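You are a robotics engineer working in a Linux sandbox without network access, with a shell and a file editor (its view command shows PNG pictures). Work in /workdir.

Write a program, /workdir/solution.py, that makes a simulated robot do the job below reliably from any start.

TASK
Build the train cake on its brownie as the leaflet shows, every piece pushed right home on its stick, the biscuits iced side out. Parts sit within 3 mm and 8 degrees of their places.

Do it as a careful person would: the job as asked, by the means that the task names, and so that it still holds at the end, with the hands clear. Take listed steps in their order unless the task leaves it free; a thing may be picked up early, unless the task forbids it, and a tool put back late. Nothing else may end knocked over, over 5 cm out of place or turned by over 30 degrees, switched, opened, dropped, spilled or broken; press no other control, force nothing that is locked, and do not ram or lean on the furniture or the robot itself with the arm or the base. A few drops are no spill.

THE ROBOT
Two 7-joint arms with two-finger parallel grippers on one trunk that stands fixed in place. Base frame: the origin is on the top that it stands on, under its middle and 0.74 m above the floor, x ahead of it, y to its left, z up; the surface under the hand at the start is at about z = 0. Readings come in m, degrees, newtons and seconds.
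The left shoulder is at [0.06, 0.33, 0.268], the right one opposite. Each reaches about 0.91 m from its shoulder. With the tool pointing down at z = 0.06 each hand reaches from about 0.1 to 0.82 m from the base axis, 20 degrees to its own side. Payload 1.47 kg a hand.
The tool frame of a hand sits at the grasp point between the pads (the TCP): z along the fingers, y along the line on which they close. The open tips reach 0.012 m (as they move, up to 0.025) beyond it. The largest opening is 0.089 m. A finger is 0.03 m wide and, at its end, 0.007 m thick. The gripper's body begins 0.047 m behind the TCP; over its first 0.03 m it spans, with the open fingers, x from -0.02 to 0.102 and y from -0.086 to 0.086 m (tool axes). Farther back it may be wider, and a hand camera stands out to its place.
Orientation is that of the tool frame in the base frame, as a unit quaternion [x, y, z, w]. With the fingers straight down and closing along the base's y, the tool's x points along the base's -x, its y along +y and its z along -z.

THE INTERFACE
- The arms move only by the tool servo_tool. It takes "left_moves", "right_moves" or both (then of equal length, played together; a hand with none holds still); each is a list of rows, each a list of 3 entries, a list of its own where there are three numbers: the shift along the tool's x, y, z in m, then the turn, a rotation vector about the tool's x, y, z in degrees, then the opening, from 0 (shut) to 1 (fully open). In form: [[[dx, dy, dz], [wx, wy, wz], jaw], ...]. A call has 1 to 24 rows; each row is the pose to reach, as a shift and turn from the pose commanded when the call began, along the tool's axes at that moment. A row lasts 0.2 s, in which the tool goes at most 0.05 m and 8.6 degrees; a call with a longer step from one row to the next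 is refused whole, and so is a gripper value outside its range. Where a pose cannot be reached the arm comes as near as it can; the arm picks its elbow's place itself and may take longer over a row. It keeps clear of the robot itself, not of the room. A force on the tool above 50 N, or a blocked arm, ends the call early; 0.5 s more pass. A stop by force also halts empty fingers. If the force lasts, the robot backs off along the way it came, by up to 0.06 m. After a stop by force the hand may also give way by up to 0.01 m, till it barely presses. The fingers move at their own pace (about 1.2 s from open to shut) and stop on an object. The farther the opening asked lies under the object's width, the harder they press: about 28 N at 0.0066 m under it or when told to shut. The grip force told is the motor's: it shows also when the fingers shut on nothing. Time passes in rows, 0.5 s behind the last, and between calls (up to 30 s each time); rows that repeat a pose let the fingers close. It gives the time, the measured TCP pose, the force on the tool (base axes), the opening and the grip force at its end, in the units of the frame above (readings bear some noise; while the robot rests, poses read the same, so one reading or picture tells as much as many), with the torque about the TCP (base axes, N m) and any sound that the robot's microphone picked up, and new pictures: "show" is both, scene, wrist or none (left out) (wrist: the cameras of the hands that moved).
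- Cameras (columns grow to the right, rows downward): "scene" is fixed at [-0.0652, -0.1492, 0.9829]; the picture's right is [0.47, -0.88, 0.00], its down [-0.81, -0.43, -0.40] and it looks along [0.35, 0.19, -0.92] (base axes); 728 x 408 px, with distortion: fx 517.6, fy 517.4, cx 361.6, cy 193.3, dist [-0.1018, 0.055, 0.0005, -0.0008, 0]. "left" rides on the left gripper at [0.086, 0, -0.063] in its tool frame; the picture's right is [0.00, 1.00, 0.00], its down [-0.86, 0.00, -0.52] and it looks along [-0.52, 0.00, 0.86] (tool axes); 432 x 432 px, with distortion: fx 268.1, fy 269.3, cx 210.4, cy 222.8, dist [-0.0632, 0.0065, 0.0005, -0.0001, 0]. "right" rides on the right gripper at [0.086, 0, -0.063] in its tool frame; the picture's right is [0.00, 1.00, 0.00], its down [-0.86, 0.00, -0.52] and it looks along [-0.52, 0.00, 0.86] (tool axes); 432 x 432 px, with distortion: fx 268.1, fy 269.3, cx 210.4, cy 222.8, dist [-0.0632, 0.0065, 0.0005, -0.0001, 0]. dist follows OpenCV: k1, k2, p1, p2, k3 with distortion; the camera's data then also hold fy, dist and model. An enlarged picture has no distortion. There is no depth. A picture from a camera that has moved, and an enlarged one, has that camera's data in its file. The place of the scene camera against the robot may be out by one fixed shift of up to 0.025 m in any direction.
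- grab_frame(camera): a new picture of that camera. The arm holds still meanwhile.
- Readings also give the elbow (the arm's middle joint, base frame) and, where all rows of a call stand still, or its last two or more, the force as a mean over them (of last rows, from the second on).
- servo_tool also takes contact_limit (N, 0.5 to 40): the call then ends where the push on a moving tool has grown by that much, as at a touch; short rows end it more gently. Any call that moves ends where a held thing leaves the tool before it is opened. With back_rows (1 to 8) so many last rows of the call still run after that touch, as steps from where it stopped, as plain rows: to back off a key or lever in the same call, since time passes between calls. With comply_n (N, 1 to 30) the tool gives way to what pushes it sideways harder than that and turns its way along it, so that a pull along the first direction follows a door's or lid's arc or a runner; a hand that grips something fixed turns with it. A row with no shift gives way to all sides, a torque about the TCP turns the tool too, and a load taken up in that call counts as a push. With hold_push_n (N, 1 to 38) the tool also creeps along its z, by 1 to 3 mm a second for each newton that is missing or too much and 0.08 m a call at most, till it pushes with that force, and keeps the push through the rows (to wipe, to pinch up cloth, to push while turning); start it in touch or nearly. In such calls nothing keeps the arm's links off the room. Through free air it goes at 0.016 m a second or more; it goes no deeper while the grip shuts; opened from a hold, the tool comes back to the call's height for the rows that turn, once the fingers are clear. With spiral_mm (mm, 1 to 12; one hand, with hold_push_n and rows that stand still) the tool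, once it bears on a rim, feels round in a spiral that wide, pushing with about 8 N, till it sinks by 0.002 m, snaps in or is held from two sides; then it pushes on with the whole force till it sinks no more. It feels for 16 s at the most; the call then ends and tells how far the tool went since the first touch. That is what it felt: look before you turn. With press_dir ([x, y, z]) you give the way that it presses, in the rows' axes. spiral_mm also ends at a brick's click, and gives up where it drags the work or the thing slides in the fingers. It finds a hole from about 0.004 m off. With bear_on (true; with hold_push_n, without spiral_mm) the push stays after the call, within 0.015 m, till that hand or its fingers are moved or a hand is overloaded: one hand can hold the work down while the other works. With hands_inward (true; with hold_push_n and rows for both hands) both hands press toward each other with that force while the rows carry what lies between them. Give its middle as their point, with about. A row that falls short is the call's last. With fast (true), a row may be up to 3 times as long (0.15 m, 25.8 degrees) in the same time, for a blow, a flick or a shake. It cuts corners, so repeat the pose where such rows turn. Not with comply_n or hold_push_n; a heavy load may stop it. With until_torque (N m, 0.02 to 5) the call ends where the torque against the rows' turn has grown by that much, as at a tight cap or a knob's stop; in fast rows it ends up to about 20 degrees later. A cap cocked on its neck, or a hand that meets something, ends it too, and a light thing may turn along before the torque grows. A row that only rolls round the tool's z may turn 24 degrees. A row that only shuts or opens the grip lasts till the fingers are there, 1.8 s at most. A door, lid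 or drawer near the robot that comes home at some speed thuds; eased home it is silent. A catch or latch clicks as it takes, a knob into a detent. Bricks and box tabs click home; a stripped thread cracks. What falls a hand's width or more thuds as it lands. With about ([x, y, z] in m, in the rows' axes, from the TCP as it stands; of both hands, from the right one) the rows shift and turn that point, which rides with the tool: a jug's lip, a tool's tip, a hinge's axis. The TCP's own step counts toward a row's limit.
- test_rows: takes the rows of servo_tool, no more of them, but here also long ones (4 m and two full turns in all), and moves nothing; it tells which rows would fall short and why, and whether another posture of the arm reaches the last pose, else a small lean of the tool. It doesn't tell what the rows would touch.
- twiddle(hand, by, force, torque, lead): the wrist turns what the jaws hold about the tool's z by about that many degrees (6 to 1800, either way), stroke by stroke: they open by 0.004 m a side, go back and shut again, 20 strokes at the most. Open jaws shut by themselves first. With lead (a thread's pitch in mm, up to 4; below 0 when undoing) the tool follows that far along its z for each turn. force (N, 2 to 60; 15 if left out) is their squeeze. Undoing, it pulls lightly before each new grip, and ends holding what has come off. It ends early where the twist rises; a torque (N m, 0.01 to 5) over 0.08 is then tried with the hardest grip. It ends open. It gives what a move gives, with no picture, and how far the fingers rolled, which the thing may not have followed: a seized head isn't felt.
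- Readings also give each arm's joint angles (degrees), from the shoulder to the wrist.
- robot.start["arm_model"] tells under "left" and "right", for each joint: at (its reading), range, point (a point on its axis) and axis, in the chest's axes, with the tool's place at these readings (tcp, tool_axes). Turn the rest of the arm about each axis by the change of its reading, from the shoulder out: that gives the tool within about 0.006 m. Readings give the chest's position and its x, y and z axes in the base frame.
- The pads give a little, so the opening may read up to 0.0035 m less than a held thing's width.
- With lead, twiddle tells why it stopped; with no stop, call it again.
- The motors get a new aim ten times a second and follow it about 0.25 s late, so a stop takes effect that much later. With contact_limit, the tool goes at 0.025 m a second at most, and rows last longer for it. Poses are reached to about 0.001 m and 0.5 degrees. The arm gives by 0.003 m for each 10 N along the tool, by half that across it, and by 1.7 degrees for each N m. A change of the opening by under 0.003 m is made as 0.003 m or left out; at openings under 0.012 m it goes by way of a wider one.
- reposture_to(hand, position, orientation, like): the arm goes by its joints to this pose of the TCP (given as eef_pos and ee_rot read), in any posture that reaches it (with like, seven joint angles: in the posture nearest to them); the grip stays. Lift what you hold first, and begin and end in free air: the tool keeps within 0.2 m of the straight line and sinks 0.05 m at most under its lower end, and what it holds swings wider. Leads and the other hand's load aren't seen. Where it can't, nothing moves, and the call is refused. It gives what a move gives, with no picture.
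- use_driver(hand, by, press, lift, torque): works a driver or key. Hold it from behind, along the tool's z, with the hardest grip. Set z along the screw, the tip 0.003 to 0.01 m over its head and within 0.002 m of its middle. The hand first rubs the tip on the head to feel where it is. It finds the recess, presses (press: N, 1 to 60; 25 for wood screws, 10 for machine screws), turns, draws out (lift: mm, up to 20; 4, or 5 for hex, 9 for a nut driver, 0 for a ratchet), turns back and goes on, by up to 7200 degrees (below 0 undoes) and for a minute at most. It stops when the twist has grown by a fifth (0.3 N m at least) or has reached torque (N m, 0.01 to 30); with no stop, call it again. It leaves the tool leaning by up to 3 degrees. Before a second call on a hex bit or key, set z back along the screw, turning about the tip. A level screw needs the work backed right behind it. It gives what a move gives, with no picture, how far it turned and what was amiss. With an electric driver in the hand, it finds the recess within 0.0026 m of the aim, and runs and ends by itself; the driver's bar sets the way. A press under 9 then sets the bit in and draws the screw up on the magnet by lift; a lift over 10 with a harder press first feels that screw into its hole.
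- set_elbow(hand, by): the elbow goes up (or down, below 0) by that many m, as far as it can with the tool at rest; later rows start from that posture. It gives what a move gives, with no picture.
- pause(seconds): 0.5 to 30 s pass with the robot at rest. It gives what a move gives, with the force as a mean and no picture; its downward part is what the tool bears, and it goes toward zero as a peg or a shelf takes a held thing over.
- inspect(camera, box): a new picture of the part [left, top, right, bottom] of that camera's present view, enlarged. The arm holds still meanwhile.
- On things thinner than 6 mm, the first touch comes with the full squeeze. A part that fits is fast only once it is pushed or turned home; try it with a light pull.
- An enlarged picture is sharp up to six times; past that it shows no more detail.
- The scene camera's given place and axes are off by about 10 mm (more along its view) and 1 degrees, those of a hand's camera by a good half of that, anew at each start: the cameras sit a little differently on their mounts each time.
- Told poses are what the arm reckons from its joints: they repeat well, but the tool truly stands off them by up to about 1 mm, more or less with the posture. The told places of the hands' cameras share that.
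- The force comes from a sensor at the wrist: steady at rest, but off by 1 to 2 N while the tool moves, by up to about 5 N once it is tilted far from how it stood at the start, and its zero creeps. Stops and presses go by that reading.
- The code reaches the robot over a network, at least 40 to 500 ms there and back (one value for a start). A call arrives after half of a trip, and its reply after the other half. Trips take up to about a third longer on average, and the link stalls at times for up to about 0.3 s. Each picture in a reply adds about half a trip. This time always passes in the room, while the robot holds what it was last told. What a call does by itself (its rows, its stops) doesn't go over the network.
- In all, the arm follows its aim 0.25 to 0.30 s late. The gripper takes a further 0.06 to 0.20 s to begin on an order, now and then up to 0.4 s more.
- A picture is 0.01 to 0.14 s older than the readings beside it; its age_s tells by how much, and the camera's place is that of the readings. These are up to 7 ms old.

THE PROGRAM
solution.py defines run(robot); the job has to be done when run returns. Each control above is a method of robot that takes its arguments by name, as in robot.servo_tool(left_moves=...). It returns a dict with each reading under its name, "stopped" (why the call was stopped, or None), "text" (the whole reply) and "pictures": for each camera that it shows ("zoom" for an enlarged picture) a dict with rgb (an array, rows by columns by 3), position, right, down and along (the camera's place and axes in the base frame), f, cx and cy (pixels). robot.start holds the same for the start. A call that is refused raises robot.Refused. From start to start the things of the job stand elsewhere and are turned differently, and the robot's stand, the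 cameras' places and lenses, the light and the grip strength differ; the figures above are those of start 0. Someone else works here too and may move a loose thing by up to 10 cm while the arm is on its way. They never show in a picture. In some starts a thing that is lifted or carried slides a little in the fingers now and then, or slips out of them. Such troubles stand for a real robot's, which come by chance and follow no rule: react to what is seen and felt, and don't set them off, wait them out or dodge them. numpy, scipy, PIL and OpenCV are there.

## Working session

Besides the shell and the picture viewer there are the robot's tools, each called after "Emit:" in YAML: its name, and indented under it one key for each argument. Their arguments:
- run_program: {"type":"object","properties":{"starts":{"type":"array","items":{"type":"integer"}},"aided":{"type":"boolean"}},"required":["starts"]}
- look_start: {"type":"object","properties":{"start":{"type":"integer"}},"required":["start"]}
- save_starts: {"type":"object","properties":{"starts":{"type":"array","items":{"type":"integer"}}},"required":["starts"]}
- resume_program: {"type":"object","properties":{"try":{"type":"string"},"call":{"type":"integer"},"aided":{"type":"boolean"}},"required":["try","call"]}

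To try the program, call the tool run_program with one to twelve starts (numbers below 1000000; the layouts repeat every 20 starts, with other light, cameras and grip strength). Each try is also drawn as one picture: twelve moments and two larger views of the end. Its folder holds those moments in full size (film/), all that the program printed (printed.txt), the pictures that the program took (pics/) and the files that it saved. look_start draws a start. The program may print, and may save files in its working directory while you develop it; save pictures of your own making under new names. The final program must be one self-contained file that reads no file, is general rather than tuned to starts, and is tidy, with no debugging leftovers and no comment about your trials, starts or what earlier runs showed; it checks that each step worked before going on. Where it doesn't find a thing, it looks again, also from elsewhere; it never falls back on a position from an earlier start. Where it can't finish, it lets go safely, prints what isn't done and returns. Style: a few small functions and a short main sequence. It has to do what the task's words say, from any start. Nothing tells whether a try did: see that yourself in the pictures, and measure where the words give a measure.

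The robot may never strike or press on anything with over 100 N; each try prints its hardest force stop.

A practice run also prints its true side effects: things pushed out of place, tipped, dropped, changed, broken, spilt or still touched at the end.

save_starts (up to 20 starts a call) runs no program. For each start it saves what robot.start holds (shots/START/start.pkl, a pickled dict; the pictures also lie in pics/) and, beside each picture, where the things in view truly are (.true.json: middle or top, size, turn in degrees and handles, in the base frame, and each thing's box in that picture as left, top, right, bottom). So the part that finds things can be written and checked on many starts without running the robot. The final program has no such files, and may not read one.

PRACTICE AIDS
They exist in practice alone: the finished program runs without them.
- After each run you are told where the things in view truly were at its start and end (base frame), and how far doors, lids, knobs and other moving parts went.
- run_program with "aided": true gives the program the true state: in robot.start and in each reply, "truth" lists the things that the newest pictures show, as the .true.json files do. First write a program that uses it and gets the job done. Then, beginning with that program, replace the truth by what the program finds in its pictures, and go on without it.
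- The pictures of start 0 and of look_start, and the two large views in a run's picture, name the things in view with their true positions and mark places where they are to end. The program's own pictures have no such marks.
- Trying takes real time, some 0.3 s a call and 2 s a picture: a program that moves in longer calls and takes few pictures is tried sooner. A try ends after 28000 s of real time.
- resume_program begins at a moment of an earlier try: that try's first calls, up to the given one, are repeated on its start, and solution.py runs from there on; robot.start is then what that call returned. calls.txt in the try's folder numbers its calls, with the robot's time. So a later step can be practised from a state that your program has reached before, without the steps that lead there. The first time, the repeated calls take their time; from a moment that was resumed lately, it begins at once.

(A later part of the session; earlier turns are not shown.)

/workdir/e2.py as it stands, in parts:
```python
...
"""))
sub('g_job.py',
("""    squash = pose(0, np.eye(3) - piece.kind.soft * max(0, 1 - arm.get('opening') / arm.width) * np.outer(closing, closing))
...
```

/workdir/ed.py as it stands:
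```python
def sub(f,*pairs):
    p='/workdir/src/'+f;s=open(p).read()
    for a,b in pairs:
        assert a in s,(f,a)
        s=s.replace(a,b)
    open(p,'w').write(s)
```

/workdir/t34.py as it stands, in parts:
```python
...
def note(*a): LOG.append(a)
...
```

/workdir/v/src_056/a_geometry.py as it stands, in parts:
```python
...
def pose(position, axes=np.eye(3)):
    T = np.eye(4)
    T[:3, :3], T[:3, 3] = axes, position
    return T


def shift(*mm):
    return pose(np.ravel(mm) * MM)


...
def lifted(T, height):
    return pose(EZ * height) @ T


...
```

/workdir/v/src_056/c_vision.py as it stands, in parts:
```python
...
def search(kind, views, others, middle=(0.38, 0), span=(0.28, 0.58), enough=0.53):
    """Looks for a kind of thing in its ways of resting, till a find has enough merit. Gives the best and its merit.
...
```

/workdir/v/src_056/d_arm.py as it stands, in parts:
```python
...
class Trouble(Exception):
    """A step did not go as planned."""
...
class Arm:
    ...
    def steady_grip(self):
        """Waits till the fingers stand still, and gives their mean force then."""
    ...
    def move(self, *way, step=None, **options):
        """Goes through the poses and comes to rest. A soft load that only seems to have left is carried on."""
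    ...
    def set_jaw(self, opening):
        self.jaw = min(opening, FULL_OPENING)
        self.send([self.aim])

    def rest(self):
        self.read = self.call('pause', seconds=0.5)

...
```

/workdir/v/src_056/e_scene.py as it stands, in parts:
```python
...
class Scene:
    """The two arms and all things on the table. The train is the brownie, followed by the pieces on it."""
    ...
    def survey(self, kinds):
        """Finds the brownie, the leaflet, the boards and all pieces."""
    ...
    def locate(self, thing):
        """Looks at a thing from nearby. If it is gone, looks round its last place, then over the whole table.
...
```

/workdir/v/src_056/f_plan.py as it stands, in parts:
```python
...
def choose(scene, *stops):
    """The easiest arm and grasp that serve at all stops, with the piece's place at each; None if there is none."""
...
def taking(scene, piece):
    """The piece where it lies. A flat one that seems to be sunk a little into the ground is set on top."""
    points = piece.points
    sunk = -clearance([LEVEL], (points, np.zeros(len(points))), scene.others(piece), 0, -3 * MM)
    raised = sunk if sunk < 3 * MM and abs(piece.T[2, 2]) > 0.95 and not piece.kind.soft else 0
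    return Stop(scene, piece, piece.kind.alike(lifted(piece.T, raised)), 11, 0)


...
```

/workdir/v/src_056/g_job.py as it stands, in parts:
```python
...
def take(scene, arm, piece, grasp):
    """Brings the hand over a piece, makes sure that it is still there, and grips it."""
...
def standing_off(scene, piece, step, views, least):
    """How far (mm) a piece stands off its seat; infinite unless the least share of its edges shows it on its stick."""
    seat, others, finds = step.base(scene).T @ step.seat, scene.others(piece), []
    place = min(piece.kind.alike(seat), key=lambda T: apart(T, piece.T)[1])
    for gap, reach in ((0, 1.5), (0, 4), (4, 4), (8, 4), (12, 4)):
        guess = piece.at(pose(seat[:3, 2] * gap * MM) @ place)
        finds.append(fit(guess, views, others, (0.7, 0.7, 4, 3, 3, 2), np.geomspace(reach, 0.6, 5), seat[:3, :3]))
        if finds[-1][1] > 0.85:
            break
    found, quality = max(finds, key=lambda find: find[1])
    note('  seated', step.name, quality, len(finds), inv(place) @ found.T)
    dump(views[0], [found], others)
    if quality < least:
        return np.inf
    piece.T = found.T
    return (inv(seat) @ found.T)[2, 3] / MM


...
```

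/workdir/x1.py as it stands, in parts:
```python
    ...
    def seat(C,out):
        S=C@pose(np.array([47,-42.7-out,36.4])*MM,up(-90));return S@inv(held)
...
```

```bash
cd /workdir && for f in x_*.py; do echo "== $f"; head -12 $f; done | head -150; cat runs/058_start121/log.txt | tail -60 | cut -c1-200
```

```text
== x_drop.py


def run(robot):
    import random
    scene = Scene(robot)
    rnd = random.Random(int(robot.start['pictures']['left']['f'] * 1000))
    scene.survey([step.kind for step in STEPS])
    pieces, dropped = allot(scene), set()
    global push_on
    plain = push_on

    def dropping(scene, arm, step):
== x_funnel.py

def run(robot):
    import random
    scene = Scene(robot)
    scene.survey([BOILER, LARGE, LARGE, SMALL, SMALL, RING, RING, FUNNEL])
    piece = next(t for t in scene.loose if t.kind is FUNNEL)
    every = list(FUNNEL.grasps); rnd = random.Random(1)
    class Broke(Exception): pass
    def trial(arm, piece, width):
        home = arm.aim
        for name, asks in PROTOCOL:
            out = []
== x_g2.py

def run(robot):
    import random
    side = 'left' if robot.start['left_eef_pos'][2] < 0.07 else 'right'
    rnd = random.Random(2)
    last = [robot.start]
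    def go(rows):
        last[0] = robot.servo_tool(**{side + '_moves': [[[0, 0, z * MM], [0, 0, 0], w / 88.8] for z, w in rows]})
        return s()
    def s():
        r = last[0]
        return '%.1f/%.1f' % (r[side + '_opening'] * 1e3, r[side + '_grasp_force'])
== x_g3.py

def run(robot):
    import random
    side = 'left' if robot.start['left_eef_pos'][2] < robot.start['right_eef_pos'][2] else 'right'
    rnd = random.Random(2)
    last = [robot.start]
    def go(rows):
        last[0] = robot.servo_tool(**{side + '_moves': [[[0, 0, z * MM], [0, 0, 0], w / 88.8] for z, w in rows]})
        return s()
    def s():
        r = last[0]
        return '%.1f/%.1f' % (r[side + '_opening'] * 1e3, r[side + '_grasp_force'])
== x_grip.py

def run(robot):
    import random
    scene = Scene(robot)
    scene.survey([BOILER, CAB, LARGE, LARGE])
    rnd = random.Random(1)
    def sample(arm):
        return '%.1f/%.1f' % (arm.get('opening') * 1e3, arm.get('grasp_force'))
    def trial(arm, piece, width):
        home = arm.aim
        for k in range(5):
            arm.set_jaw(width + 11 * MM)
== x_lift.py

def run(robot):
    scene = Scene(robot)
    scene.survey([BOILER, CAB, LARGE, LARGE])
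    t0 = _time.time()
    def trial(piece, plan, squeeze, steps):
        arm = plan.arm
        piece.kind.squeeze, piece.kind.least = squeeze, 0
        take(scene, arm, piece, plan.grasp)
        home, z0, f0, out = arm.aim, apply(arm.held, piece.kind.heart)[2], arm.get('contact_force')[2], []
        def look():
            sight_load(scene, arm); arm.rest()
== x_park.py
def run(robot):
    scene = Scene(robot)
    for arm in scene.arms: print(arm.side, _fmt(arm.T, None), arm.get('joint angles'), arm.wrist(arm.T))
    arm = scene.arms[1]
    way = scene.way(arm, arm.parking)
    print([_fmt(T, None) for T in way])
    try:
        arm.move(*way)
    except Trouble as t:
        print('TROUBLE', t, arm.read['text'][:600])
    print(_fmt(arm.T, None), arm.get('joint angles'))
== x_slip.py
import numpy as np
def run(robot):
    s=robot.start
    side=min(('left','right'),key=lambda h:s[h+'_eef_pos'][2])
    jaw=47.2/88.8
    def show(tag,r): print(tag,r['time'],round(r[side+'_opening']*1e3,1),r[side+'_grasp_force'],r[side+'_contact_force'][2],round(r[side+'_eef_pos'][2]*1e3,1),r.get('stopped'))
    show('start',s)
    for i in range(12):
        show('up',robot.servo_tool(**{side+'_moves':[[[0,0,-.003],[0,0,0],jaw]]}))
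    for i in range(10): show('rest',robot.pause(seconds=.5))
== x_stuck.py

def run(robot):
    class R:
        start = dict(robot.start); Refused = robot.Refused
        def __getattr__(s, k): return getattr(robot, k)
    R.start['arm_model'] = {'left': {'point': [[.06, .33, 0]]}, 'right': {'point': [[.06, -.33, 0]]}}
    R.start['pictures'] = {s: robot.grab_frame(camera=s)['pictures'][s] for s in ('left', 'right')}
    scene = Scene(R()); arm = scene.arms[1]
    def test(tag, way): note(tag, arm.call('test_rows', **arm.rows(way))['text'][:420])
    note(arm.T, arm.get('joint angles'), arm.get('elbow') * 1e3)
    test('park', scene.way(arm, arm.parking))
    try: arm.move(*scene.way(arm, arm.parking))
     (d035)
 701   grip 46.40 47.3/2.3 47.3/2.2 47.3/2.0 47.3/2.4
 702   in hand 0.94 1 @[-0.4 -0.2 34.8] d<[-0.2 -0.2 0.3] [-0.0 0.1 -0.2]> 2.40
     (d036)
 710   in hand 0.90 1 @[-0.6 -0.4 34.8] d<[-0.4 -0.2 0.1] [-0.0 -0.2 0.1]> 1.90
     (d037)
 716   in hand 0.92 1 @[-0.2 -0.2 34.7] d<[0.4 0.2 -0.1] [0.0 -0.0 -0.0]> 1.50
     (d038)
 721   in hand 0.91 1 @[-0.6 -0.3 34.7] d<[-0.4 -0.1 -0.0] [-0.0 -0.0 0.1]> 1.80
     (d039)
 723 EXP cab right 5.60 (35, 5) w 47.3 0.3(2.7|0.0) 0.3(1.9|2.1) 0.2(2.2|2.0) 0.2(1.9|2.1)
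 730     out 3 push 1.40 side [-0.1 0.2 0.0] g 2.40 [-0.0 -0.3 0.4]
 730   felt to 3
 749       flips 0.88 0.46 0.75
 749   recheck cab 0.88 @[311.7 -203.3 41.8] d<[1.0 0.9 0.7] [0.2 -0.3 0.2]>
 749 plan right 0.06 grasp 0.00 strain [0.0] crowd [0.0] checks 3 <[311.6 -203.3 75.4] az 62 lean 0 to 156>
 753   confirm cab 0.99 @[311.7 -203.6 41.7] d<[-0.0 -0.2 -0.2] [0.1 0.1 0.1]>
 754   confirm cab 0.87 @[311.4 -203.4 41.7] d<[-0.4 -0.0 -0.2] [0.2 0.2 -0.1]>
     (d040)
 768   grip 48.40 49.0/1.9 49.0/1.3 49.0/1.4 49.0/2.4
 770   in hand 0.91 1 @[-0.7 -0.1 34.3] d<[-0.6 -0.0 0.2] [-0.1 -0.3 0.1]> 2.40
     (d041)
 778   in hand 0.90 1 @[-0.7 -0.2 35.0] d<[0.1 -0.1 0.7] [-0.0 0.1 -0.1]> 0.50
     (d042)
 786   in hand 0.87 12 @[-0.7 -0.0 35.0] d<[-0.1 0.0 0.0] [-0.0 -0.1 0.0]> 0.90
     (d043)
 793   in hand 0.89 1 @[-0.4 -0.1 34.9] d<[0.4 -0.1 -0.0] [0.0 0.1 0.1]> 1.10
     (d044)
 795 EXP cab right 3.60 (35, 5) w 49.0 0.2(1.3|-0.1) 0.9(1.5|1.3) 1.0(1.4|1.4) 0.9(1.0|1.4)
 804     out 3 push 0.70 side [-0.4 -0.2 0.0] g 1.40 [0.5 -0.2 0.1]
 807     out 1.50 push 2.80 side [0.6 -0.2 0.0] g 2.80 [0.8 -0.1 1.2]
 807   felt to 1.50
 827       flips 0.88 0.48 0.72
 827   recheck cab 0.88 @[312.2 -203.8 41.9] d<[0.7 0.0 1.0] [0.3 -0.4 0.3]>
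 828 plan right 0.06 grasp 0.00 strain [0.0] crowd [0.0] checks 3 <[312.2 -203.8 75.5] az 62 lean 0 to 133>
 831   confirm cab 0.99 @[312.0 -203.6 41.5] d<[-0.2 0.2 -0.4] [0.1 0.0 0.1]>
 833   confirm cab 0.91 @[312.1 -203.8 41.6] d<[-0.2 0.1 -0.3] [0.2 0.1 -0.0]>
     (d045)
 850   grip 49.20 49.6/1.5 49.6/1.1 49.6/2.0 49.3/1.1
 851   in hand 0.92 1 @[-0.9 -0.2 33.2] d<[-0.1 -0.2 -0.1] [-0.0 0.2 -0.1]> 1.10
     (d046)
 860   in hand 0.93 1 @[-1.2 -0.3 37.3] d<[-0.5 -0.0 4.1] [-0.1 -0.4 -0.0]> 1.20
     (d047)
 867   in hand 0.91 2 @[-1.0 -0.1 47.9] d<[0.4 0.4 10.6] [-0.2 0.4 0.0]> 1.70
     (d048)
 873   in hand 0.25 12 @[13.8 -2.7 44.8] d<[28.5 -0.3 -6.1] [-4.5 23.8 -1.3]> 1.70
     (d049)
 873 EXP cab right 2.80 (35, 5) w 49.3 -0.1(1.9|0.2) 4.0(2.1|1.7) 14.5(1.2|1.6)
 873 EXP TROUBLE the cab is not to be seen in the fingers
 876 plan right 0.06 grasp 0 strain [0.0] crowd [0.0] checks 3 <[336.1 -290.3 95.7] az -0 lean 0 to -68>
 884     out 9 push -0.40 side [-0.1 0.1 0.0] g 0.10 [0.3 0.4 -0.4]
 885     out 6 push -0.40 side [0.2 -0.1 0.0] g 0.00 [0.6 0.5 -0.5]
 886     out 3 push 0.10 side [-0.1 0.1 0.0] g 0.10 [-0.2 0.1 -0.5]
 887     out 1.50 push 0.00 side [0.1 0.0 0.0] g 0.10 [0.1 0.2 -0.3]
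 888     out 0.00 push -0.10 side [0.0 -0.5 0.0] g 0.20 [0.1 0.1 0.2]
 889     out -1.50 push -0.10 side [-0.1 0.0 0.0] g 0.10 [-0.1 0.1 -0.3]
 890     out -3.00 push 0.00 side [0.0 0.0 0.0] g 0.20 [-0.0 -0.0 0.3]
 890     out -4.50 push 0.20 side [0.0 -0.2 0.0] g 0.20 [0.2 0.4 -0.1]
 891     out -6 push 0.10 side [-0.1 0.0 0.0] g 0.00 [0.3 0.2 0.1]
 891   felt to -6
```

```bash
cd /workdir && sed -n 12,60p x_grip.py; echo ------; sed -n 12,60p x_g2.py; echo -----; sed -n 12,60p x_g3.py; grep -l "EXP\|proto" runs/*/log.txt | head -30
```

```text
            arm.set_jaw(width + 11 * MM)
            arm.move(pose([0, 0, rnd.uniform(0, 1.5) * MM]) @ home @ shift(rnd.uniform(-1.5, 1.5), rnd.uniform(-1, 1), 0))
            t = arm.read['time']; arm.set_jaw(width - UNDER[piece.kind] * MM); out = ['%.1fs %s' % (arm.read['time'] - t, sample(arm))]
            for _ in range(5):
                arm.rest(); out.append(sample(arm))
            note('EXP', piece.kind.name, arm.side, *out)
        arm.set_jaw(width + 11 * MM)
        raise Trouble('next')
    global grip
    grip = trial
    UNDER = {CAB: 6.5, BOILER: 6.8}
    for kind in (CAB, BOILER):
        piece = next(t for t in scene.loose if t.kind is kind)
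        scene.locate(piece)
        if plan := choose(scene, taking(scene, piece)):
            piece.T = plan.places[0]
            with contextlib.suppress(Trouble):
                take(scene, plan.arm, piece, plan.grasp)
------
        return '%.1f/%.1f' % (r[side + '_opening'] * 1e3, r[side + '_grasp_force'])
    def rest(n=2):
        out = []
        for _ in range(n):
            last[0] = robot.pause(seconds=0.5); out.append(s())
        return ' '.join(out)
    t = lambda: last[0]['time']
    note(side, s())
    P = [('d%.1f' % u, [[(0, 54 - u)]], n) for u, n in ((5.3, 8), (5.8, 12), (6.3, 10), (6.8, 8))]
    for name, calls, n in P:
        for k in range(n):
            go([(0, 65 + rnd.uniform(-2, 2))]); out = []
            for rows in calls:
                t0 = t(); out += [go(rows), '%.1fs' % (t() - t0), rest(2), '|']
            note('EXP', name, *out)
    go([(0, 65)])
-----
        return '%.1f/%.1f' % (r[side + '_opening'] * 1e3, r[side + '_grasp_force'])
    def rest(n=2):
        out = []
        for _ in range(n):
            last[0] = robot.pause(seconds=0.5); out.append(s())
        return ' '.join(out)
    t = lambda: last[0]['time']
    note(side, s())
    P = [('d29', [29], 20), ('32.3-29', [32.3, 29], 10), ('d29.3', [29.3], 10), ('d28.7', [28.7], 10)]
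    for name, asks, n in P:
        out = []
        for k in range(n):
            go([(0, 42.5 + rnd.uniform(-1, 1))])
            for w in asks: a = go([(0, w)])
            rest(1); b = s(); out.append(b if a[:4] == b[:4] else a + '>' + b)
        note('EXP', name, *out)
    go([(0, 42)])
runs/030_start1/log.txt
runs/030_start10/log.txt
runs/030_start3/log.txt
runs/030_start8/log.txt
runs/036_start37/log.txt
runs/036_start46/log.txt
runs/036_start48/log.txt
runs/036_start54/log.txt
runs/039_start60/log.txt
runs/040_start48/log.txt
runs/041_start46/log.txt
runs/042_start67/log.txt
runs/043_start60/log.txt
runs/044_start51/log.txt
runs/045_start60/log.txt
runs/046_start60/log.txt
runs/047_start54/log.txt
runs/049_start48/log.txt
runs/049_start54/log.txt
runs/049_start58/log.txt
runs/049_start60/log.txt
runs/049_start67/log.txt
runs/049_start70/log.txt
runs/049_start72/log.txt
runs/049_start73/log.txt
runs/049_start75/log.txt
runs/049_start76/log.txt
runs/058_start101/log.txt
runs/058_start106/log.txt
runs/058_start121/log.txt
```

```bash
cd /workdir && for r in 030_start1 036_start37 039_start60 040_start48 041_start46 042_start67 043_start60 044_start51; do echo "== $r"; grep EXP runs/$r/log.txt | cut -c1-170 | head -24; done | head -190
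```

```text
== 030_start1
 166 EXP at [10.8 0.0 22.5] [-1.0 -0.0 -0.3] <[354.8 230.7 39.0] az -24 lean 3 to 156>
 186 EXP left 18.00 1.8 22.0/13.6 BROKE [22.0 13.4] 22.00 13.30
== 036_start37
 161 EXP cab right a [47.0] 1.5s 47.6/1.9 47.6/2.4 47.6/2.2
 171 EXP cab right a [47.0] 1.4s 47.6/2.4 47.6/2.7 47.6/2.0
 181 EXP cab right a [47.0] 1.4s 47.6/2.2 47.6/2.4 47.6/2.2
 192 EXP cab right a [47.0] 2.2s 47.9/2.1 47.6/2.1 47.6/1.7
 202 EXP cab right a [47.0] 1.4s 47.6/3.2 47.6/2.8 47.6/2.8
 213 EXP cab right b [45.0] 1.7s 45.2/3.8 45.2/3.7 45.2/3.4
 225 EXP cab right b [45.0] 1.4s 46.4/4.1 46.4/3.2 46.4/3.3
 236 EXP cab right b [45.0] 1.6s 45.2/4.3 45.2/4.6 45.2/4.3
 246 EXP cab right b [45.0] 1.5s 46.4/2.8 46.4/3.1 46.1/3.1
 258 EXP cab right b [45.0] 1.6s 46.4/2.8 46.4/3.4 46.4/3.7
 270 EXP cab right c [54.0] 1.4s 54.4/0.0 [45.0] 1.4s 44.4/11.0 46.1/3.0 46.4/2.7
 281 EXP cab right c [54.0] 1.3s 54.1/0.0 [45.0] 1.5s 46.4/2.6 48.5/0.0 47.3/5.4
 293 EXP cab right c [54.0] 1.2s 53.6/0.0 [45.0] 1.5s 46.1/3.0 46.1/3.3 46.1/3.4
 304 EXP cab right c [54.0] 1.2s 54.1/0.1 [45.0] 1.5s 46.4/3.1 46.4/3.1 46.4/3.6
 316 EXP cab right c [54.0] 1.3s 54.4/0.1 [45.0] 2.2s 47.9/7.2 45.2/3.6 45.2/3.1
 327 EXP cab right d [43.0] 1.7s 44.9/3.7 44.9/4.2 44.9/4.0
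 338 EXP cab right d [43.0] 1.5s 44.4/5.1 44.4/4.8 44.4/4.6
 349 EXP cab right d [43.0] 2.2s 44.0/5.2 44.0/5.5 44.0/5.7
 360 EXP cab right d [43.0] 1.7s 44.9/4.7 44.9/4.6 44.9/4.3
 370 EXP cab right d [43.0] 1.4s 44.4/5.0 44.4/5.1 44.4/4.4
 386 EXP cab right e [48.6] 1.4s 48.8/1.7 49.1/1.9 49.1/1.5 [45.4] 1.2s 45.2/3.5 45.2/3.2 45.2/3.1
 402 EXP cab right e [48.6] 1.4s 48.8/1.1 48.8/1.4 48.8/1.3 [45.4] 1.6s 47.9/0.2 46.4/2.3 46.4/2.5
 419 EXP cab right e [48.6] 1.4s 48.8/1.4 48.8/1.2 48.8/0.8 [45.4] 1.3s 45.2/3.0 45.2/3.0 45.2/3.0
 435 EXP cab right e [48.6] 1.7s 47.6/1.3 47.9/1.5 47.9/2.1 [45.4] 1.3s 46.1/3.3 46.1/3.0 46.1/2.7
== 039_start60
 604 EXP d4.8 49.7/1.5 1.5s 49.7/1.5 49.7/1.1 |
 610 EXP d4.8 48.3/2.1 1.7s 48.3/2.3 48.3/1.9 |
 616 EXP d4.8 49.7/1.5 1.6s 49.7/1.4 49.7/1.2 |
 622 EXP d5.8 46.9/3.3 1.7s 46.9/3.6 46.9/2.6 |
 628 EXP d5.8 47.3/2.9 1.7s 47.3/2.9 47.3/3.0 |
 634 EXP d5.8 48.6/1.9 1.7s 48.6/1.9 48.6/2.3 |
 640 EXP d5.8 47.3/3.1 1.7s 47.3/2.8 47.3/2.9 |
 645 EXP d5.8 48.6/2.0 1.5s 48.6/1.8 48.6/1.5 |
 651 EXP d5.8 49.3/1.6 2.3s 49.3/1.5 49.3/1.4 |
 662 EXP 2.8-5.9 51.1/0.8 1.5s 51.1/0.5 51.1/0.7 | 47.3/2.1 1.3s 47.6/3.0 47.6/2.6 |
 673 EXP 2.8-5.9 51.4/0.8 1.5s 51.4/0.5 51.4/1.3 | 48.3/4.3 2.1s 47.6/2.0 47.6/2.5 |
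 685 EXP 2.8-5.9 51.4/0.2 2.2s 51.4/0.4 51.4/0.4 | 48.3/6.2 1.9s 47.3/3.2 47.3/2.7 |
 696 EXP 2.8-5.9 51.4/0.3 1.5s 51.1/0.2 51.4/0.1 | 47.3/2.2 1.5s 47.6/2.6 47.6/2.9 |
 706 EXP 2.8-5.9 51.4/0.3 1.6s 51.4/0.5 51.4/0.5 | 47.6/2.6 1.3s 47.6/2.2 47.6/2.2 |
 717 EXP 2.8-5.9 51.4/0.5 1.5s 51.4/0.1 51.4/0.6 | 48.3/5.9 1.8s 47.6/2.3 47.6/2.2 |
 726 EXP ramp7 48.3/4.5 6.3s 47.6/1.7 47.6/1.7 |
 735 EXP ramp7 53.6/1.5 6.1s 47.6/1.8 47.6/1.9 |
 744 EXP ramp7 47.3/1.8 6.2s 47.3/1.3 47.3/2.3 |
 752 EXP ramp7 50.4/6.0 5.6s 47.6/1.4 47.6/1.7 |
 761 EXP ramp7 45.8/2.4 6.0s 45.8/2.2 45.8/2.5 |
 770 EXP ramp7 47.6/1.4 5.6s 47.6/1.4 47.6/1.1 |
 776 EXP d4.8 45.8/14.2 1.5s 49.7/0.3 49.7/0.4 |
 782 EXP d4.8 48.3/1.3 1.7s 48.3/0.6 48.3/1.4 |
 794 EXP ramp9 45.8/2.3 6.4s 45.8/2.1 45.8/2.2 |
== 040_start48
 361 EXP d5.3 49.1/4.5 2.3s 50.8/0.6 51.2/0.1 |
 368 EXP d5.3 49.6/1.6 1.3s 49.6/1.8 49.6/2.1 |
 374 EXP d5.3 49.6/2.2 1.2s 49.6/1.7 49.6/2.0 |
 380 EXP d5.3 49.6/2.9 1.3s 49.6/2.2 49.6/1.8 |
 386 EXP d5.3 49.6/2.5 1.5s 49.6/1.7 49.6/1.9 |
 393 EXP d5.3 49.6/2.0 1.2s 49.6/2.1 49.6/2.1 |
 399 EXP d5.3 49.6/2.6 1.2s 49.6/1.6 49.6/1.7 |
 406 EXP d5.3 49.6/2.3 1.2s 49.6/1.7 49.6/2.6 |
 412 EXP d5.8 47.6/9.7 1.2s 49.6/1.5 48.8/0.2 |
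 419 EXP d5.8 49.6/2.0 1.2s 44.9/12.1 49.6/2.9 |
 426 EXP d5.8 49.1/2.5 1.2s 49.1/2.3 49.1/2.4 |
 433 EXP d5.8 49.1/2.6 1.2s 49.1/2.5 49.1/2.5 |
 440 EXP d5.8 49.1/2.4 1.2s 49.1/2.4 49.6/2.5 |
 446 EXP d5.8 49.6/2.1 1.2s 49.6/2.4 49.6/2.2 |
 454 EXP d5.8 49.1/2.3 2.7s 49.1/1.6 49.1/1.5 |
 461 EXP d5.8 49.1/2.4 1.2s 49.1/1.6 49.1/2.5 |
 468 EXP d5.8 49.1/2.8 1.2s 49.1/2.5 49.6/2.6 |
 475 EXP d5.8 49.6/1.9 1.3s 49.6/2.6 49.6/2.4 |
 482 EXP d5.8 48.8/1.9 2.0s 48.8/2.4 48.8/2.9 |
 488 EXP d5.8 47.6/3.4 1.6s 47.6/3.9 47.6/3.7 |
 494 EXP d6.3 48.8/2.8 1.2s 48.8/2.8 48.8/2.7 |
 500 EXP d6.3 49.1/2.7 1.2s 49.1/2.5 49.1/2.2 |
 505 EXP d6.3 47.6/5.1 1.2s 48.8/5.7 57.1/0.1 |
 511 EXP d6.3 48.8/2.5 1.2s 48.8/2.1 48.8/2.2 |
== 041_start46
 378 EXP d5.3 46.9/4.0 1.4s 46.9/4.0 46.9/3.8 |
 385 EXP d5.3 47.3/4.3 1.4s 47.3/3.7 47.3/4.1 |
 391 EXP d5.3 46.9/4.1 1.3s 47.3/3.5 46.9/4.3 |
 397 EXP d5.3 47.6/3.0 1.5s 47.6/2.9 47.6/3.2 |
 403 EXP d5.3 49.3/2.6 1.5s 49.7/2.7 49.7/2.2 |
 410 EXP d5.3 49.3/1.6 1.5s 49.3/2.6 49.3/2.2 |
 416 EXP d5.3 47.3/4.6 1.4s 47.3/3.9 47.3/3.9 |
 422 EXP d5.3 47.9/2.9 1.7s 47.9/3.4 47.9/3.2 |
 429 EXP d5.8 48.6/6.4 2.1s 47.9/4.1 47.6/1.9 |
 435 EXP d5.8 46.9/3.7 1.5s 46.9/4.1 46.9/4.0 |
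 443 EXP d5.8 49.3/1.6 2.1s 49.3/1.3 49.3/1.7 |
 449 EXP d5.8 48.6/1.9 1.2s 48.6/1.3 48.6/1.4 |
 455 EXP d5.8 47.3/3.3 1.5s 47.3/2.6 47.3/3.4 |
 462 EXP d5.8 47.3/3.5 1.2s 47.3/3.1 47.3/3.4 |
 467 EXP d5.8 48.6/1.8 1.3s 48.6/1.7 48.6/2.5 |
 473 EXP d5.8 46.9/3.2 1.5s 46.9/3.6 46.9/3.6 |
 480 EXP d5.8 46.9/3.4 1.5s 46.9/3.8 46.9/4.1 |
 486 EXP d5.8 48.6/2.6 1.3s 48.6/1.8 48.6/2.4 |
 493 EXP d5.8 47.3/3.2 1.5s 47.3/3.7 47.3/3.3 |
 499 EXP d5.8 48.6/1.4 1.3s 48.6/1.9 48.6/1.7 |
 506 EXP d6.3 48.3/2.1 1.2s 48.3/2.6 48.3/2.0 |
 512 EXP d6.3 48.3/2.1 1.2s 48.3/2.1 48.3/1.5 |
 519 EXP d6.3 46.5/3.5 1.5s 46.5/4.0 46.5/4.3 |
 525 EXP d6.3 46.5/3.8 1.5s 46.5/3.9 46.5/3.5 |
== 042_start67
 583 EXP d5.3 49.3/1.1 2.3s 49.3/1.0 49.3/1.2 |
 589 EXP d5.3 47.3/2.3 1.6s 47.3/3.1 47.3/2.8 |
 594 EXP d5.3 48.6/1.7 1.4s 48.6/1.3 48.6/1.6 |
 601 EXP d5.3 49.3/1.7 2.2s 49.3/1.2 49.3/1.0 |
 606 EXP d5.3 47.9/2.3 1.5s 47.9/2.1 47.9/2.1 |
 612 EXP d5.3 47.9/2.0 1.6s 47.9/2.1 47.9/1.7 |
 617 EXP d5.3 48.3/2.1 1.4s 47.9/1.5 47.9/1.8 |
 624 EXP d5.3 47.9/1.1 1.6s 47.9/1.7 47.9/1.9 |
 629 EXP d5.8 48.6/1.1 1.4s 48.6/1.8 48.6/1.9 |
 635 EXP d5.8 47.3/2.5 1.6s 47.3/2.4 47.3/2.3 |
 640 EXP d5.8 48.6/1.3 1.4s 48.6/1.5 48.6/1.3 |
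 646 EXP d5.8 45.8/2.9 1.6s 45.8/2.7 45.8/3.1 |
 652 EXP d5.8 48.6/1.5 1.6s 48.6/1.6 48.6/1.5 |
 658 EXP d5.8 46.9/2.5 1.6s 46.9/2.3 46.9/3.3 |
 665 EXP d5.8 46.5/2.8 1.6s 46.5/2.3 46.5/3.0 |
 671 EXP d5.8 46.9/2.5 1.4s 46.9/2.5 46.9/2.6 |
 677 EXP d5.8 46.9/2.5 1.6s 46.9/2.7 46.9/2.7 |
 683 EXP d5.8 48.3/1.2 1.6s 48.6/1.8 48.6/1.9 |
 690 EXP d5.8 47.3/2.7 1.6s 47.3/2.0 47.3/2.4 |
 695 EXP d5.8 47.6/3.0 1.4s 47.3/2.6 47.3/2.4 |
 702 EXP d6.3 46.9/2.6 1.6s 46.9/2.8 46.9/3.3 |
 709 EXP d6.3 45.8/3.2 1.6s 45.8/2.7 45.8/3.3 |
 715 EXP d6.3 45.8/2.9 1.6s 45.8/3.9 45.8/3.7 |
 722 EXP d6.3 46.5/2.6 1.6s 46.9/3.0 46.9/2.9 |
== 043_start60
 546 EXP 32.5-28.5 30.1/6.5 30.4/5.6 30.4/5.7 30.4/6.5 30.4/6.6 30.4/5.9 30.4/6.2 30.4/6.2 30.4/5.8 30.4/6.3
 583 EXP 32.5-29.3 29.0/14.4>29.7/0.0 29.7/0.0 29.7/0.0 29.7/0.0 29.7/0.0 29.7/0.0 29.7/0.1 29.7/0.0 29.7/0.1 29.7/0.1
 618 EXP 33.5-29 28.3/0.1 28.3/0.0 28.3/0.1 28.3/0.0 28.3/0.1 28.3/0.1 28.3/0.0 28.3/0.0 28.3/0.0 28.3/0.1
 644 EXP d29.3 29.7/0.1 29.7/0.1 29.7/0.1 29.7/0.1 29.7/0.0 29.7/0.1 29.7/0.2 29.7/0.0 29.7/0.0 29.7/0.1
 683 EXP d28.5 28.3/0.0 28.3/0.0 28.3/0.1 28.3/0.1 28.3/0.0 28.3/0.1 28.3/0.1 28.3/0.1 28.3/0.1 28.3/0.1 28.3/0.1 28.3/0.1 28.3/0.0 28.3/0.1 28.3/0.0
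 709 EXP d28 27.6/0.1 27.6/0.0 27.6/0.1 27.6/0.2 27.6/0.0 27.6/0.0 27.6/0.1 27.6/0.2 27.6/0.1 27.6/0.0
== 044_start51
1066 EXP 32.5-28.5 30.8/7.8 30.8/9.1 30.8/8.6 30.8/8.5 30.8/8.4 30.8/8.4 30.8/8.1 30.8/8.4 30.8/7.9 30.8/8.5
1119 EXP 32.5-29.3 30.8/5.4 30.8/5.8 30.8/7.1 31.3/3.9 30.8/6.3 31.3/4.0 30.8/4.8>31.3/4.4 30.8/5.8 31.3/3.4 30.8/5.6
1167 EXP 33.5-29 30.8/5.9 30.8/6.1 30.8/5.2 30.8/6.1 30.8/6.1 30.8/6.0 30.8/6.2 30.8/5.6 30.8/6.4 30.8/6.5
1208 EXP d29.3 31.3/3.9 30.8/6.3 31.3/3.6 30.8/5.9 31.3/3.7 30.8/8.5>31.3/4.4 30.8/6.2>31.3/4.3 31.3/4.0 31.3/4.0 31.3/4.2
1267 EXP d28.5 30.8/7.6 30.8/6.9 30.8/6.2 30.8/5.6 30.8/7.7 30.8/8.7 30.8/8.0 30.8/7.7 30.8/8.4 30.8/8.5 30.8/8.0 30.8/6.4 30.8/6.0 30.8/5.8 30.8/7.2
1310 EXP d28 30.8/7.3 30.8/7.3 30.8/10.0 30.8/8.2 30.8/7.7 30.8/8.8 30.8/9.9 30.8/7.5 30.8/10.2 30.8/7.7
```

```bash
cd /workdir && export OMP_NUM_THREADS=1 OPENBLAS_NUM_THREADS=1; cat t54.py; python t54.py | cut -c1-200 | tail -90
```

```text
import glob,re,sys
import numpy as np
for name in ('cab','boiler'):
  out=[]
  for f in sorted(glob.glob('runs/048_start*/log.txt')+glob.glob('runs/05[0235-9]_start*/log.txt')+glob.glob('runs/06*_start*/log.txt')):
    step='';cur=None
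    for l in open(f):
        t=l[5:].strip()
        if t.startswith('====='): step=' '.join(t.split()[1:-2])
        if step!=name: continue
        if t.startswith('grip'):
            w=t.split();r=np.array([[float(x) for x in p.split('/')] for p in w[2:]])
            cur=dict(f=f[5:-8],ask=float(w[1]),w=r[-4:,0].mean(),g=r[-4:,1].mean(),dz=[],gs=[],tr='');out.append(cur)
        if cur and t.startswith('in hand'):
            m=re.search(r'd<\[([^\]]*)\] \[([^\]]*)\]> (\S+)',t);cur['dz'].append(float(m[1].split()[2]));cur['gs'].append(float(m[3]))
        if cur and t.startswith('TROUBLE'): cur['tr']+=t[8:70]
  print(name)
  for c in sorted(out,key=lambda c:c['g']):
    if (c['dz'] or c['tr']) and (c['tr'] or sum(c['dz'])>(2.5 if name=='cab' else 7) or c['g']<1.95): print('  ',c['f'],c['ask'],'%.1f %.1f'%(c['w'],c['g']),c['dz'],c['gs'],c['tr'])
cab
   048_start67 46.7 47.4 1.1 [1.8, 7.2, 1.9, -1.4] [1.5, 0.9, 1.3, 0.0] the cab is not to be seen in the fingersthe cab is not to be seenthe cab is not to be seenthe cab is not to be seenthe cab is no
   048_start75 46.7 47.1 1.4 [0.5, -0.3, -0.3] [1.7, 1.2, 1.3] 
   048_start70 46.7 47.2 1.6 [2.8, 7.0, -2.9] [1.4, 1.1, 0.0] the cab is not to be seen in the fingersthe cab is not to be seenthe cab is not to be seenthe cab is not to be seenthe cab is not to be se
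   055_start116 44.6 44.5 1.7 [0.5, -0.1, -0.0] [0.8, 1.6, 1.8] 
   048_start60 46.7 47.4 1.7 [0.9, -0.1, -0.0] [0.8, 1.0, 1.0] 
   048_start73 46.7 47.3 1.7 [-0.1, 0.2, -0.3] [1.5, 1.0, 1.5] 
   048_start78 46.7 47.6 1.8 [-0.3, 0.3, -0.1] [0.6, 1.3, 1.6] 
   052_start93 45.5 46.4 1.8 [-0.3, 0.5, -0.0] [1.5, 1.5, 1.3] 
   056_start122 45.5 46.1 1.9 [0.2, 0.1, 0.1] [1.7, 1.5, 1.4] 
   048_start58 46.7 47.6 1.9 [0.3, 0.2, -0.1] [1.8, 1.4, 1.4] 
   050_start84 45.5 46.4 1.9 [-0.1, 2.7, -0.2] [1.1, 1.7, 2.1] 
   053_start91 45.5 45.9 1.9 [-0.1, -0.1, -0.1] [1.6, 2.3, 1.1] 
   048_start80 46.7 47.3 1.9 [0.4, -0.0, -0.1] [2.0, 1.6, 1.6] 
   050_start86 45.5 46.4 1.9 [0.1, 0.2, -0.4] [2.1, 1.7, 1.2] 
   055_start108 45.5 46.5 2.0 [-0.1, 3.8, 0.2] [1.9, 2.1, 1.8] 
   057_start143 45.5 46.0 2.2 [-0.0, 3.8, 0.3] [2.1, 2.3, 2.2] 
   055_start118 45.5 46.4 2.3 [-0.1, 6.9, -0.1, -0.2] [1.9, 1.9, 2.0, 1.8] 
   057_start144 45.5 46.4 2.4 [0.0, 7.9, 0.1, -0.0] [2.2, 1.8, 1.8, 1.0] 
   056_start126 45.5 46.4 2.7 [-0.5, 6.8, -0.0, 0.1] [2.0, 2.2, 2.0, 2.1] 
   055_start113 45.5 46.4 3.1 [0.8, 2.6, 0.1] [2.5, 2.3, 2.5] 
   052_start98 45.5 46.7 3.3 [2.6, 6.6, 1.1, -0.3] [2.8, 2.9, 3.6, 3.2] 
boiler
   057_start143 46.3 46.7 1.5 [4.0, 0.5, -0.2] [1.2, 1.2, 1.2] 
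   048_start75 48.2 48.9 1.7 [0.8, 0.5, 0.4] [0.8, 0.9, 0.9] 
   048_start73 48.2 49.0 1.7 [9.9, 1.2, -0.3] [1.6, 1.3, 1.4] 
   048_start70 47.0 47.5 1.9 [1.2, 1.4, 1.7] [2.1, 2.0, 1.5] 
   048_start78 48.2 49.5 1.9 [2.6, 3.6, -0.0] [1.8, 1.6, 1.6] 
   055_start117 47.2 48.3 1.9 [3.2, 4.2, -0.3] [2.2, 1.9, 1.8] 
   057_start141 47.2 48.0 1.9 [2.4, 0.6, -0.2] [2.0, 1.9, 1.6] 
   050_start70 47.2 48.1 1.9 [1.5, 8.1, 0.0, -0.3] [1.4, 1.8, 1.5, 1.4] 
   048_start76 48.2 48.9 2.0 [6.2] [1.9] stopped in row 7 (left hand): the held thing left the tool; th
   052_start97 47.2 48.1 2.0 [6.2, 2.7, -0.5] [1.7, 1.8, 1.7] 
   048_start67 48.2 48.6 2.0 [11.5, 0.2, -0.3] [1.1, 1.5, 1.7] 
   056_start122 47.2 48.0 2.1 [6.2, 5.6, -0.2] [2.4, 1.3, 2.3] 
   056_start129 47.2 48.2 2.1 [5.6, 5.7, -0.2] [1.3, 1.9, 1.2] 
   056_start121 47.2 49.0 2.2 [11.1, 0.2, -0.0] [1.6, 1.7, 2.0] 
   055_start119 47.2 48.3 2.2 [3.6, 4.7, -0.1] [2.0, 2.2, 2.6] 
   048_start72 48.2 48.8 2.3 [4.0, 2.8, 0.3] [1.6, 1.4, 2.0] 
   053_start91 47.2 48.1 2.4 [9.0, 0.5, -0.0] [1.6, 1.8, 2.2] 
   053_start105 47.2 48.1 2.4 [2.0, 6.9, 1.4, -0.2] [1.9, 2.8, 2.2, 2.7] 
   050_start83 46.3 47.6 2.5 [5.0, 2.6, -0.3] [1.8, 1.6, 2.0] 
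   050_start76 47.2 48.3 2.6 [2.5, 5.2, 0.6, -0.4] [2.5, 2.1, 1.8, 2.1] 
   052_start99 47.2 48.0 2.6 [2.0, 5.5, 0.1, 0.1] [1.9, 2.4, 2.8, 1.9] 
   052_start100 47.2 48.2 2.6 [1.1, 4.8, 1.6] [2.2, 2.3, 2.1] 
   052_start101 47.2 48.7 2.6 [-8.4, 2.4] [0.1, 0.0] the boiler is not to be seen in the fingersthe boiler has been moved
   056_start131 47.2 48.3 2.7 [2.2, 3.9, 2.3] [2.0, 2.3, 2.5] 
   052_start92 47.2 48.3 2.9 [2.7, 5.2, 0.1] [1.6, 2.1, 2.5] 
   053_start104 47.2 48.4 3.0 [5.7, 6.5, -0.2, -0.1] [2.7, 2.5, 1.8, 1.8] 
   053_start106 47.2 48.1 3.1 [] [] stopped in row 7 (right hand): the held thing left the tool; t
```

```bash
cd /workdir && grep -n -B22 -A22 TROUBLE runs/057_start135/log.txt | cut -c1-200 | head -80; cat runs/059_start101/printed.txt | head -40
```

```text
382-1442     out 34.40 push -0.12 side [-1.3 -1.6 0.0] g 2.10 [0.0 -0.3 0.4]
383-1449     out 14.40 push -0.10 side [-0.0 0.0 -0.0] g 2.00 [0.2 0.1 0.0]
384-1452     out 6.80 push -0.10 side [-0.0 0.1 -0.0] g 2.60 [0.1 0.2 0.2]
385-1452   felt to 6.80
386-1458   base 0.84 @[255.7 93.5 66.9] d<[-0.2 -0.2 -0.2] [-0.3 -0.1 0.0]> [83.6]
387-     (d073)
388-1459   seated cab 0.88 1 <[0.2 0.4 0.8] [-1.5 0.0 -0.2]>
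389-     (d074)
390-1459 ===== roof 792.10 743.40
391-1477       flips 0.90 0.29 0.81
392-1477   recheck roof 0.90 @[381.6 -182.9 19.5] d<[-0.1 -0.2 -0.7] [-0.9 -0.4 -0.3]>
393-1477   confirm brownie 0.56 @[257.1 92.7 69.8] d<[1.6 -0.6 2.9] [0.1 -0.2 -0.6]>
394-1477   confirm roof 0.62 @[381.3 -183.6 18.9] d<[-0.2 -0.6 -0.6] [0.6 -0.9 0.2]>
395-1477   confirm gumdrop 0.77 @[271.2 -195.2 26.8] d<[-0.4 -0.8 -0.8] [-0.9 -0.3 0.1]>
396-1479 plan right 2.75 grasp 0.00 strain [0.3 0.5] crowd [1.8 0.2] checks 54 <[381.6 -182.9 28.0] az 114 lean 0 to -117> <[315.4 96.2 142.3] az 2 lean 1 to 102>
397-1485   confirm roof 0.97 @[381.0 -182.6 20.8] d<[-0.6 0.3 1.3] [0.3 0.1 0.1]>
398-1487   confirm roof 0.89 @[381.4 -182.8 19.5] d<[-0.2 0.1 -0.1] [0.1 -0.0 0.1]>
399-     (d075)
400-1496   grip 64.70 69.7/11.4 69.7/10.9 69.7/11.0 69.7/11.5
401-1500   in hand 0.85 6 @[-0.0 -0.3 8.4] d<[-0.0 -0.3 -0.5] [0.0 -0.1 -0.7]> 10.20
402-     (d076)
403-1500 plan right 0.66 grasp 0 strain [0.5] crowd [0.2] checks 2 <[315.4 95.9 142.3] az 1 lean 1 to 118>
404:1510 TROUBLE stopped in row 1 (right hand): the held thing left the tool; the commanded pose is now the measured one
405-1518   base 0.80 @[255.5 94.4 69.3] d<[-0.4 1.7 2.3] [0.6 0.2 0.2]> [79.5]
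406-     (d077)
407-1518   seated roof 0.95 1 <[-0.5 0.9 0.0] [-0.4 0.5 -1.5]>
408-     (d078)
409-1518 ===== dome 865.60 867.00
410-1533       flips 0.76 0.62 0.47
411-1533   recheck gumdrop 0.76 @[271.9 -193.8 27.4] d<[0.3 0.7 -0.2] [2.9 -2.2 -0.2]>
412-1533   confirm brownie 0.69 @[256.3 93.0 69.6] d<[0.8 -0.9 0.4] [0.4 0.0 -0.2]>
413-1533   confirm gumdrop 0.66 @[272.3 -195.3 27.5] d<[0.4 -1.6 0.1] [0.3 -0.3 0.0]>
414-1539 plan right 6.03 grasp 2.50 strain [0.8 1.3] crowd [0.0 1.3] checks 815 <[274.7 -196.8 57.8] az -52 lean 22 to -50> <[252.7 95.8 138.6] az 177 lean 22 to 176>
415-1543   confirm gumdrop 1.00 @[271.1 -192.8 26.3] d<[-0.8 1.0 -1.1] [1.4 0.5 -0.0]>
416-1545   confirm gumdrop 1.00 @[270.4 -191.8 26.3] d<[-1.5 1.9 -1.1] [-0.4 -1.0 0.0]>
417-     (d079)
418-1554   grip 19.00 21.6/5.2 21.6/5.2 21.6/5.1 21.6/4.7
419-1558   in hand 0.99 1 @[8.9 0.1 28.1] d<[1.2 0.1 -2.0] [-0.2 -0.4 0.1]> 5.10
420-     (d080)
421-1559 plan right 3.65 grasp 0 strain [1.3] crowd [2.3] checks 21 <[254.6 95.6 137.6] az 177 lean 22 to 176>
422-1570   confirm brownie 0.74 @[255.2 93.9 68.9] d<[-0.4 0.1 -0.4] [0.5 0.1 -0.1]>
423-1572   in hand 0.92 1 @[9.4 -0.2 28.1] d<[0.5 -0.3 0.0] [-0.2 1.3 0.1]> 6.60
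424-     (d081)
425-1573   base 0.88 @[222.7 92.6 80.9] d<[0.1 -0.9 0.0] [0.0 -0.0 0.1]> [87.9]
426-     (d082)
start 603.6 48.7 2.3 1.2 34.2 None
up 604.5 48.4 2.0 -1.2 36.7 None
up 605.8 50.5 0.3 -0.3 40.2 stopped in row 1 (left hand): the held thing left the tool; the commanded pose is now the measured one
up 606.7 48.1 2.5 -1.4 42.8 None
up 607.6 48.1 2.9 -1.6 45.7 None
up 608.5 48.1 2.0 -1.3 49.2 None
up 609.4 48.1 2.9 -1.7 52.1 None
up 610.3 48.1 2.6 -1.8 55.2 None
up 611.2 48.1 2.4 -1.6 58.3 None
up 612.1 48.1 2.4 -1.5 61.0 None
up 613.0 48.1 2.1 -1.3 63.9 None
up 613.9 48.1 2.8 -1.3 67.4 None
up 614.8 48.1 3.3 -1.5 69.8 None
rest 615.9 48.1 2.8 -1.6 69.8 None
rest 617.0 48.1 2.6 -1.6 69.8 None
rest 618.2 48.1 2.6 -1.8 69.8 None
rest 619.3 48.1 2.8 -1.6 69.8 None
rest 620.5 48.1 2.1 -1.8 69.8 None
rest 621.6 48.1 2.6 -1.8 69.8 None
rest 622.8 48.1 2.7 -1.7 69.8 None
rest 623.9 48.1 2.8 -1.6 69.8 None
rest 625.1 48.1 2.8 -1.8 69.8 None
rest 626.2 48.1 2.4 -1.6 69.8 None
```

```bash
cd /workdir && PYTHONPATH=. python - <<'E'
from ed import sub
sub('g_job.py',
("""    take(scene, arm, piece, plan.grasp)
    arm.move(lifted(arm.aim, 0.035), step=0.005)
""","""    take(scene, arm, piece, plan.grasp)
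    for _ in range(2 * (piece.kind.least > 0)):  # a light grip may stir as it takes the weight
        arm.move(lifted(arm.aim, 3 * MM))
        arm.steady_grip()
    arm.move(lifted(arm.aim, 0.035), step=0.005)
"""),
("""        finds.append(fit(guess, views, others, (0.7, 0.7, 4, 3, 3, 2), np.geomspace(reach, 0.6, 5), seat[:3, :3]))
        if finds[-1][1] > 0.85:
""","""        found, quality = fit(guess, views, others, (0.7, 0.7, 4, 3, 3, 2), np.geomspace(reach, 0.6, 5), seat[:3, :3])
        finds.append((found, quality * ((inv(seat) @ found.T)[2, 3] > -3 * MM)))
        if finds[-1][1] > 0.85:
"""))
E
grep -h "seated" runs/05[5-7]_start*/log.txt | python -c "
import sys,re,collections
import numpy as np
d=collections.defaultdict(list)
for l in sys.stdin:
    m=re.search(r'seated (.*) (\d\.\d\d) (\d) <\[([^\]]*)\]',l)
    d[m[1]].append((float(m[2]),float(m[4].split()[2])))
for k,v in d.items():
    v=np.array(v);print(k,len(v),np.percentile(v[:,0],[0,5,50]).round(2),np.percentile(v[:,1],[0,2,10,50,90,100]).round(1))
"
grep "seated cab" runs/055_start116/log.txt runs/057_start136/log.txt
cat > x_cab.py <<'E'

def run(robot):
    import random
    scene = Scene(robot)
    scene.survey([BOILER, CAB, LARGE, LARGE])
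    rnd = random.Random(int(robot.start['pictures']['left']['f'] * 1000))
    t0 = _time.time()
    def sample(arm):
        return '%.1f/%.1f' % (arm.get('opening') * 1e3, arm.get('grasp_force'))
    def trial(arm, piece, width):
        home = arm.aim
        while _time.time() - t0 < 900:
            arm.set_jaw(width + 11 * MM)
            arm.move(pose([0, 0, rnd.uniform(0, 1.5) * MM]) @ home @ shift(rnd.uniform(-1, 1), rnd.uniform(-1, 1), 0))
            under = rnd.choice([4.2, 4.9, 5.6, 6.5])
            t = arm.read['time']; arm.set_jaw(width - under * MM); out = ['%.1fs %s' % (arm.read['time'] - t, sample(arm))]
            for _ in range(2):
                arm.rest(); out.append(sample(arm))
            note('EXP', under, arm.side, *out)
        arm.set_jaw(width + 11 * MM)
        raise Trouble('next')
    global grip
    grip = trial
    piece = next(t for t in scene.loose if t.kind is CAB)
    scene.locate(piece)
    if plan := choose(scene, taking(scene, piece)):
        piece.T = plan.places[0]
        with contextlib.suppress(Trouble):
            take(scene, plan.arm, piece, plan.grasp)
E
cat xbuild.sh; ./xbuild.sh x_cab.py; tail -5 solution.py
```

```text
front right wheel 74 [0.   0.48 0.78] [-1.1 -0.9 -0.2  0.2  0.5  2.5]
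rear right wheel 74 [0.46 0.47 0.9 ] [-1.9 -1.  -0.2  0.4  1.1  7.2]
front left wheel 72 [0.46 0.51 0.78] [-1.  -0.5 -0.2  0.2  0.6  1.5]
rear left wheel 72 [0.42 0.51 0.75] [-2.4 -1.2 -0.2  0.2  0.5  1. ]
right buffer 75 [0.44 0.5  0.67] [-2.  -1.9 -1.3  0.   0.7  1.5]
left buffer 85 [0.53 0.56 0.72] [-2.6 -2.3 -1.5 -0.3  0.4  6.8]
boiler 72 [0.52 0.67 0.85] [-1.3 -1.2 -0.6 -0.   0.4  0.6]
boiler door 73 [0.32 0.4  0.7 ] [-1.  -1.  -0.9 -0.5  0.3  0.9]
cab 72 [0.39 0.48 0.7 ] [-6.9 -5.2 -0.9  0.2  0.8  2. ]
roof 72 [0.49 0.53 0.77] [-0.9 -0.7 -0.5 -0.1  0.5  0.8]
dome 72 [0.52 0.54 0.78] [-1.1 -0.9 -0.8 -0.1  0.4  0.7]
funnel 72 [0.5  0.58 0.84] [-1.  -0.6 -0.3  0.2  0.8  1.5]
runs/055_start116/log.txt:1520   seated cab 0.82 5 <[0.3 -2.2 -6.9] [1.4 -0.5 0.1]>
runs/055_start116/log.txt:1917   seated cab 0.43 5 <[-1.0 0.1 -0.0] [0.2 0.5 0.8]>
runs/057_start136/log.txt:1522   seated cab 0.76 5 <[0.9 -1.6 -6.3] [1.5 -0.4 0.1]>
runs/057_start136/log.txt:1902   seated cab 0.39 5 <[-1.0 -0.7 0.2] [0.0 0.1 -0.1]>
#!/bin/bash
# experiment build: library + experiment's run() + debug helpers
cat src/*.py $1 debug.py > solution.py
def run(robot):
    try:
        _run(robot)
    except Exception:
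        import traceback; print(traceback.format_exc(), file=_LOG, flush=True); print('CRASH, see log')
```

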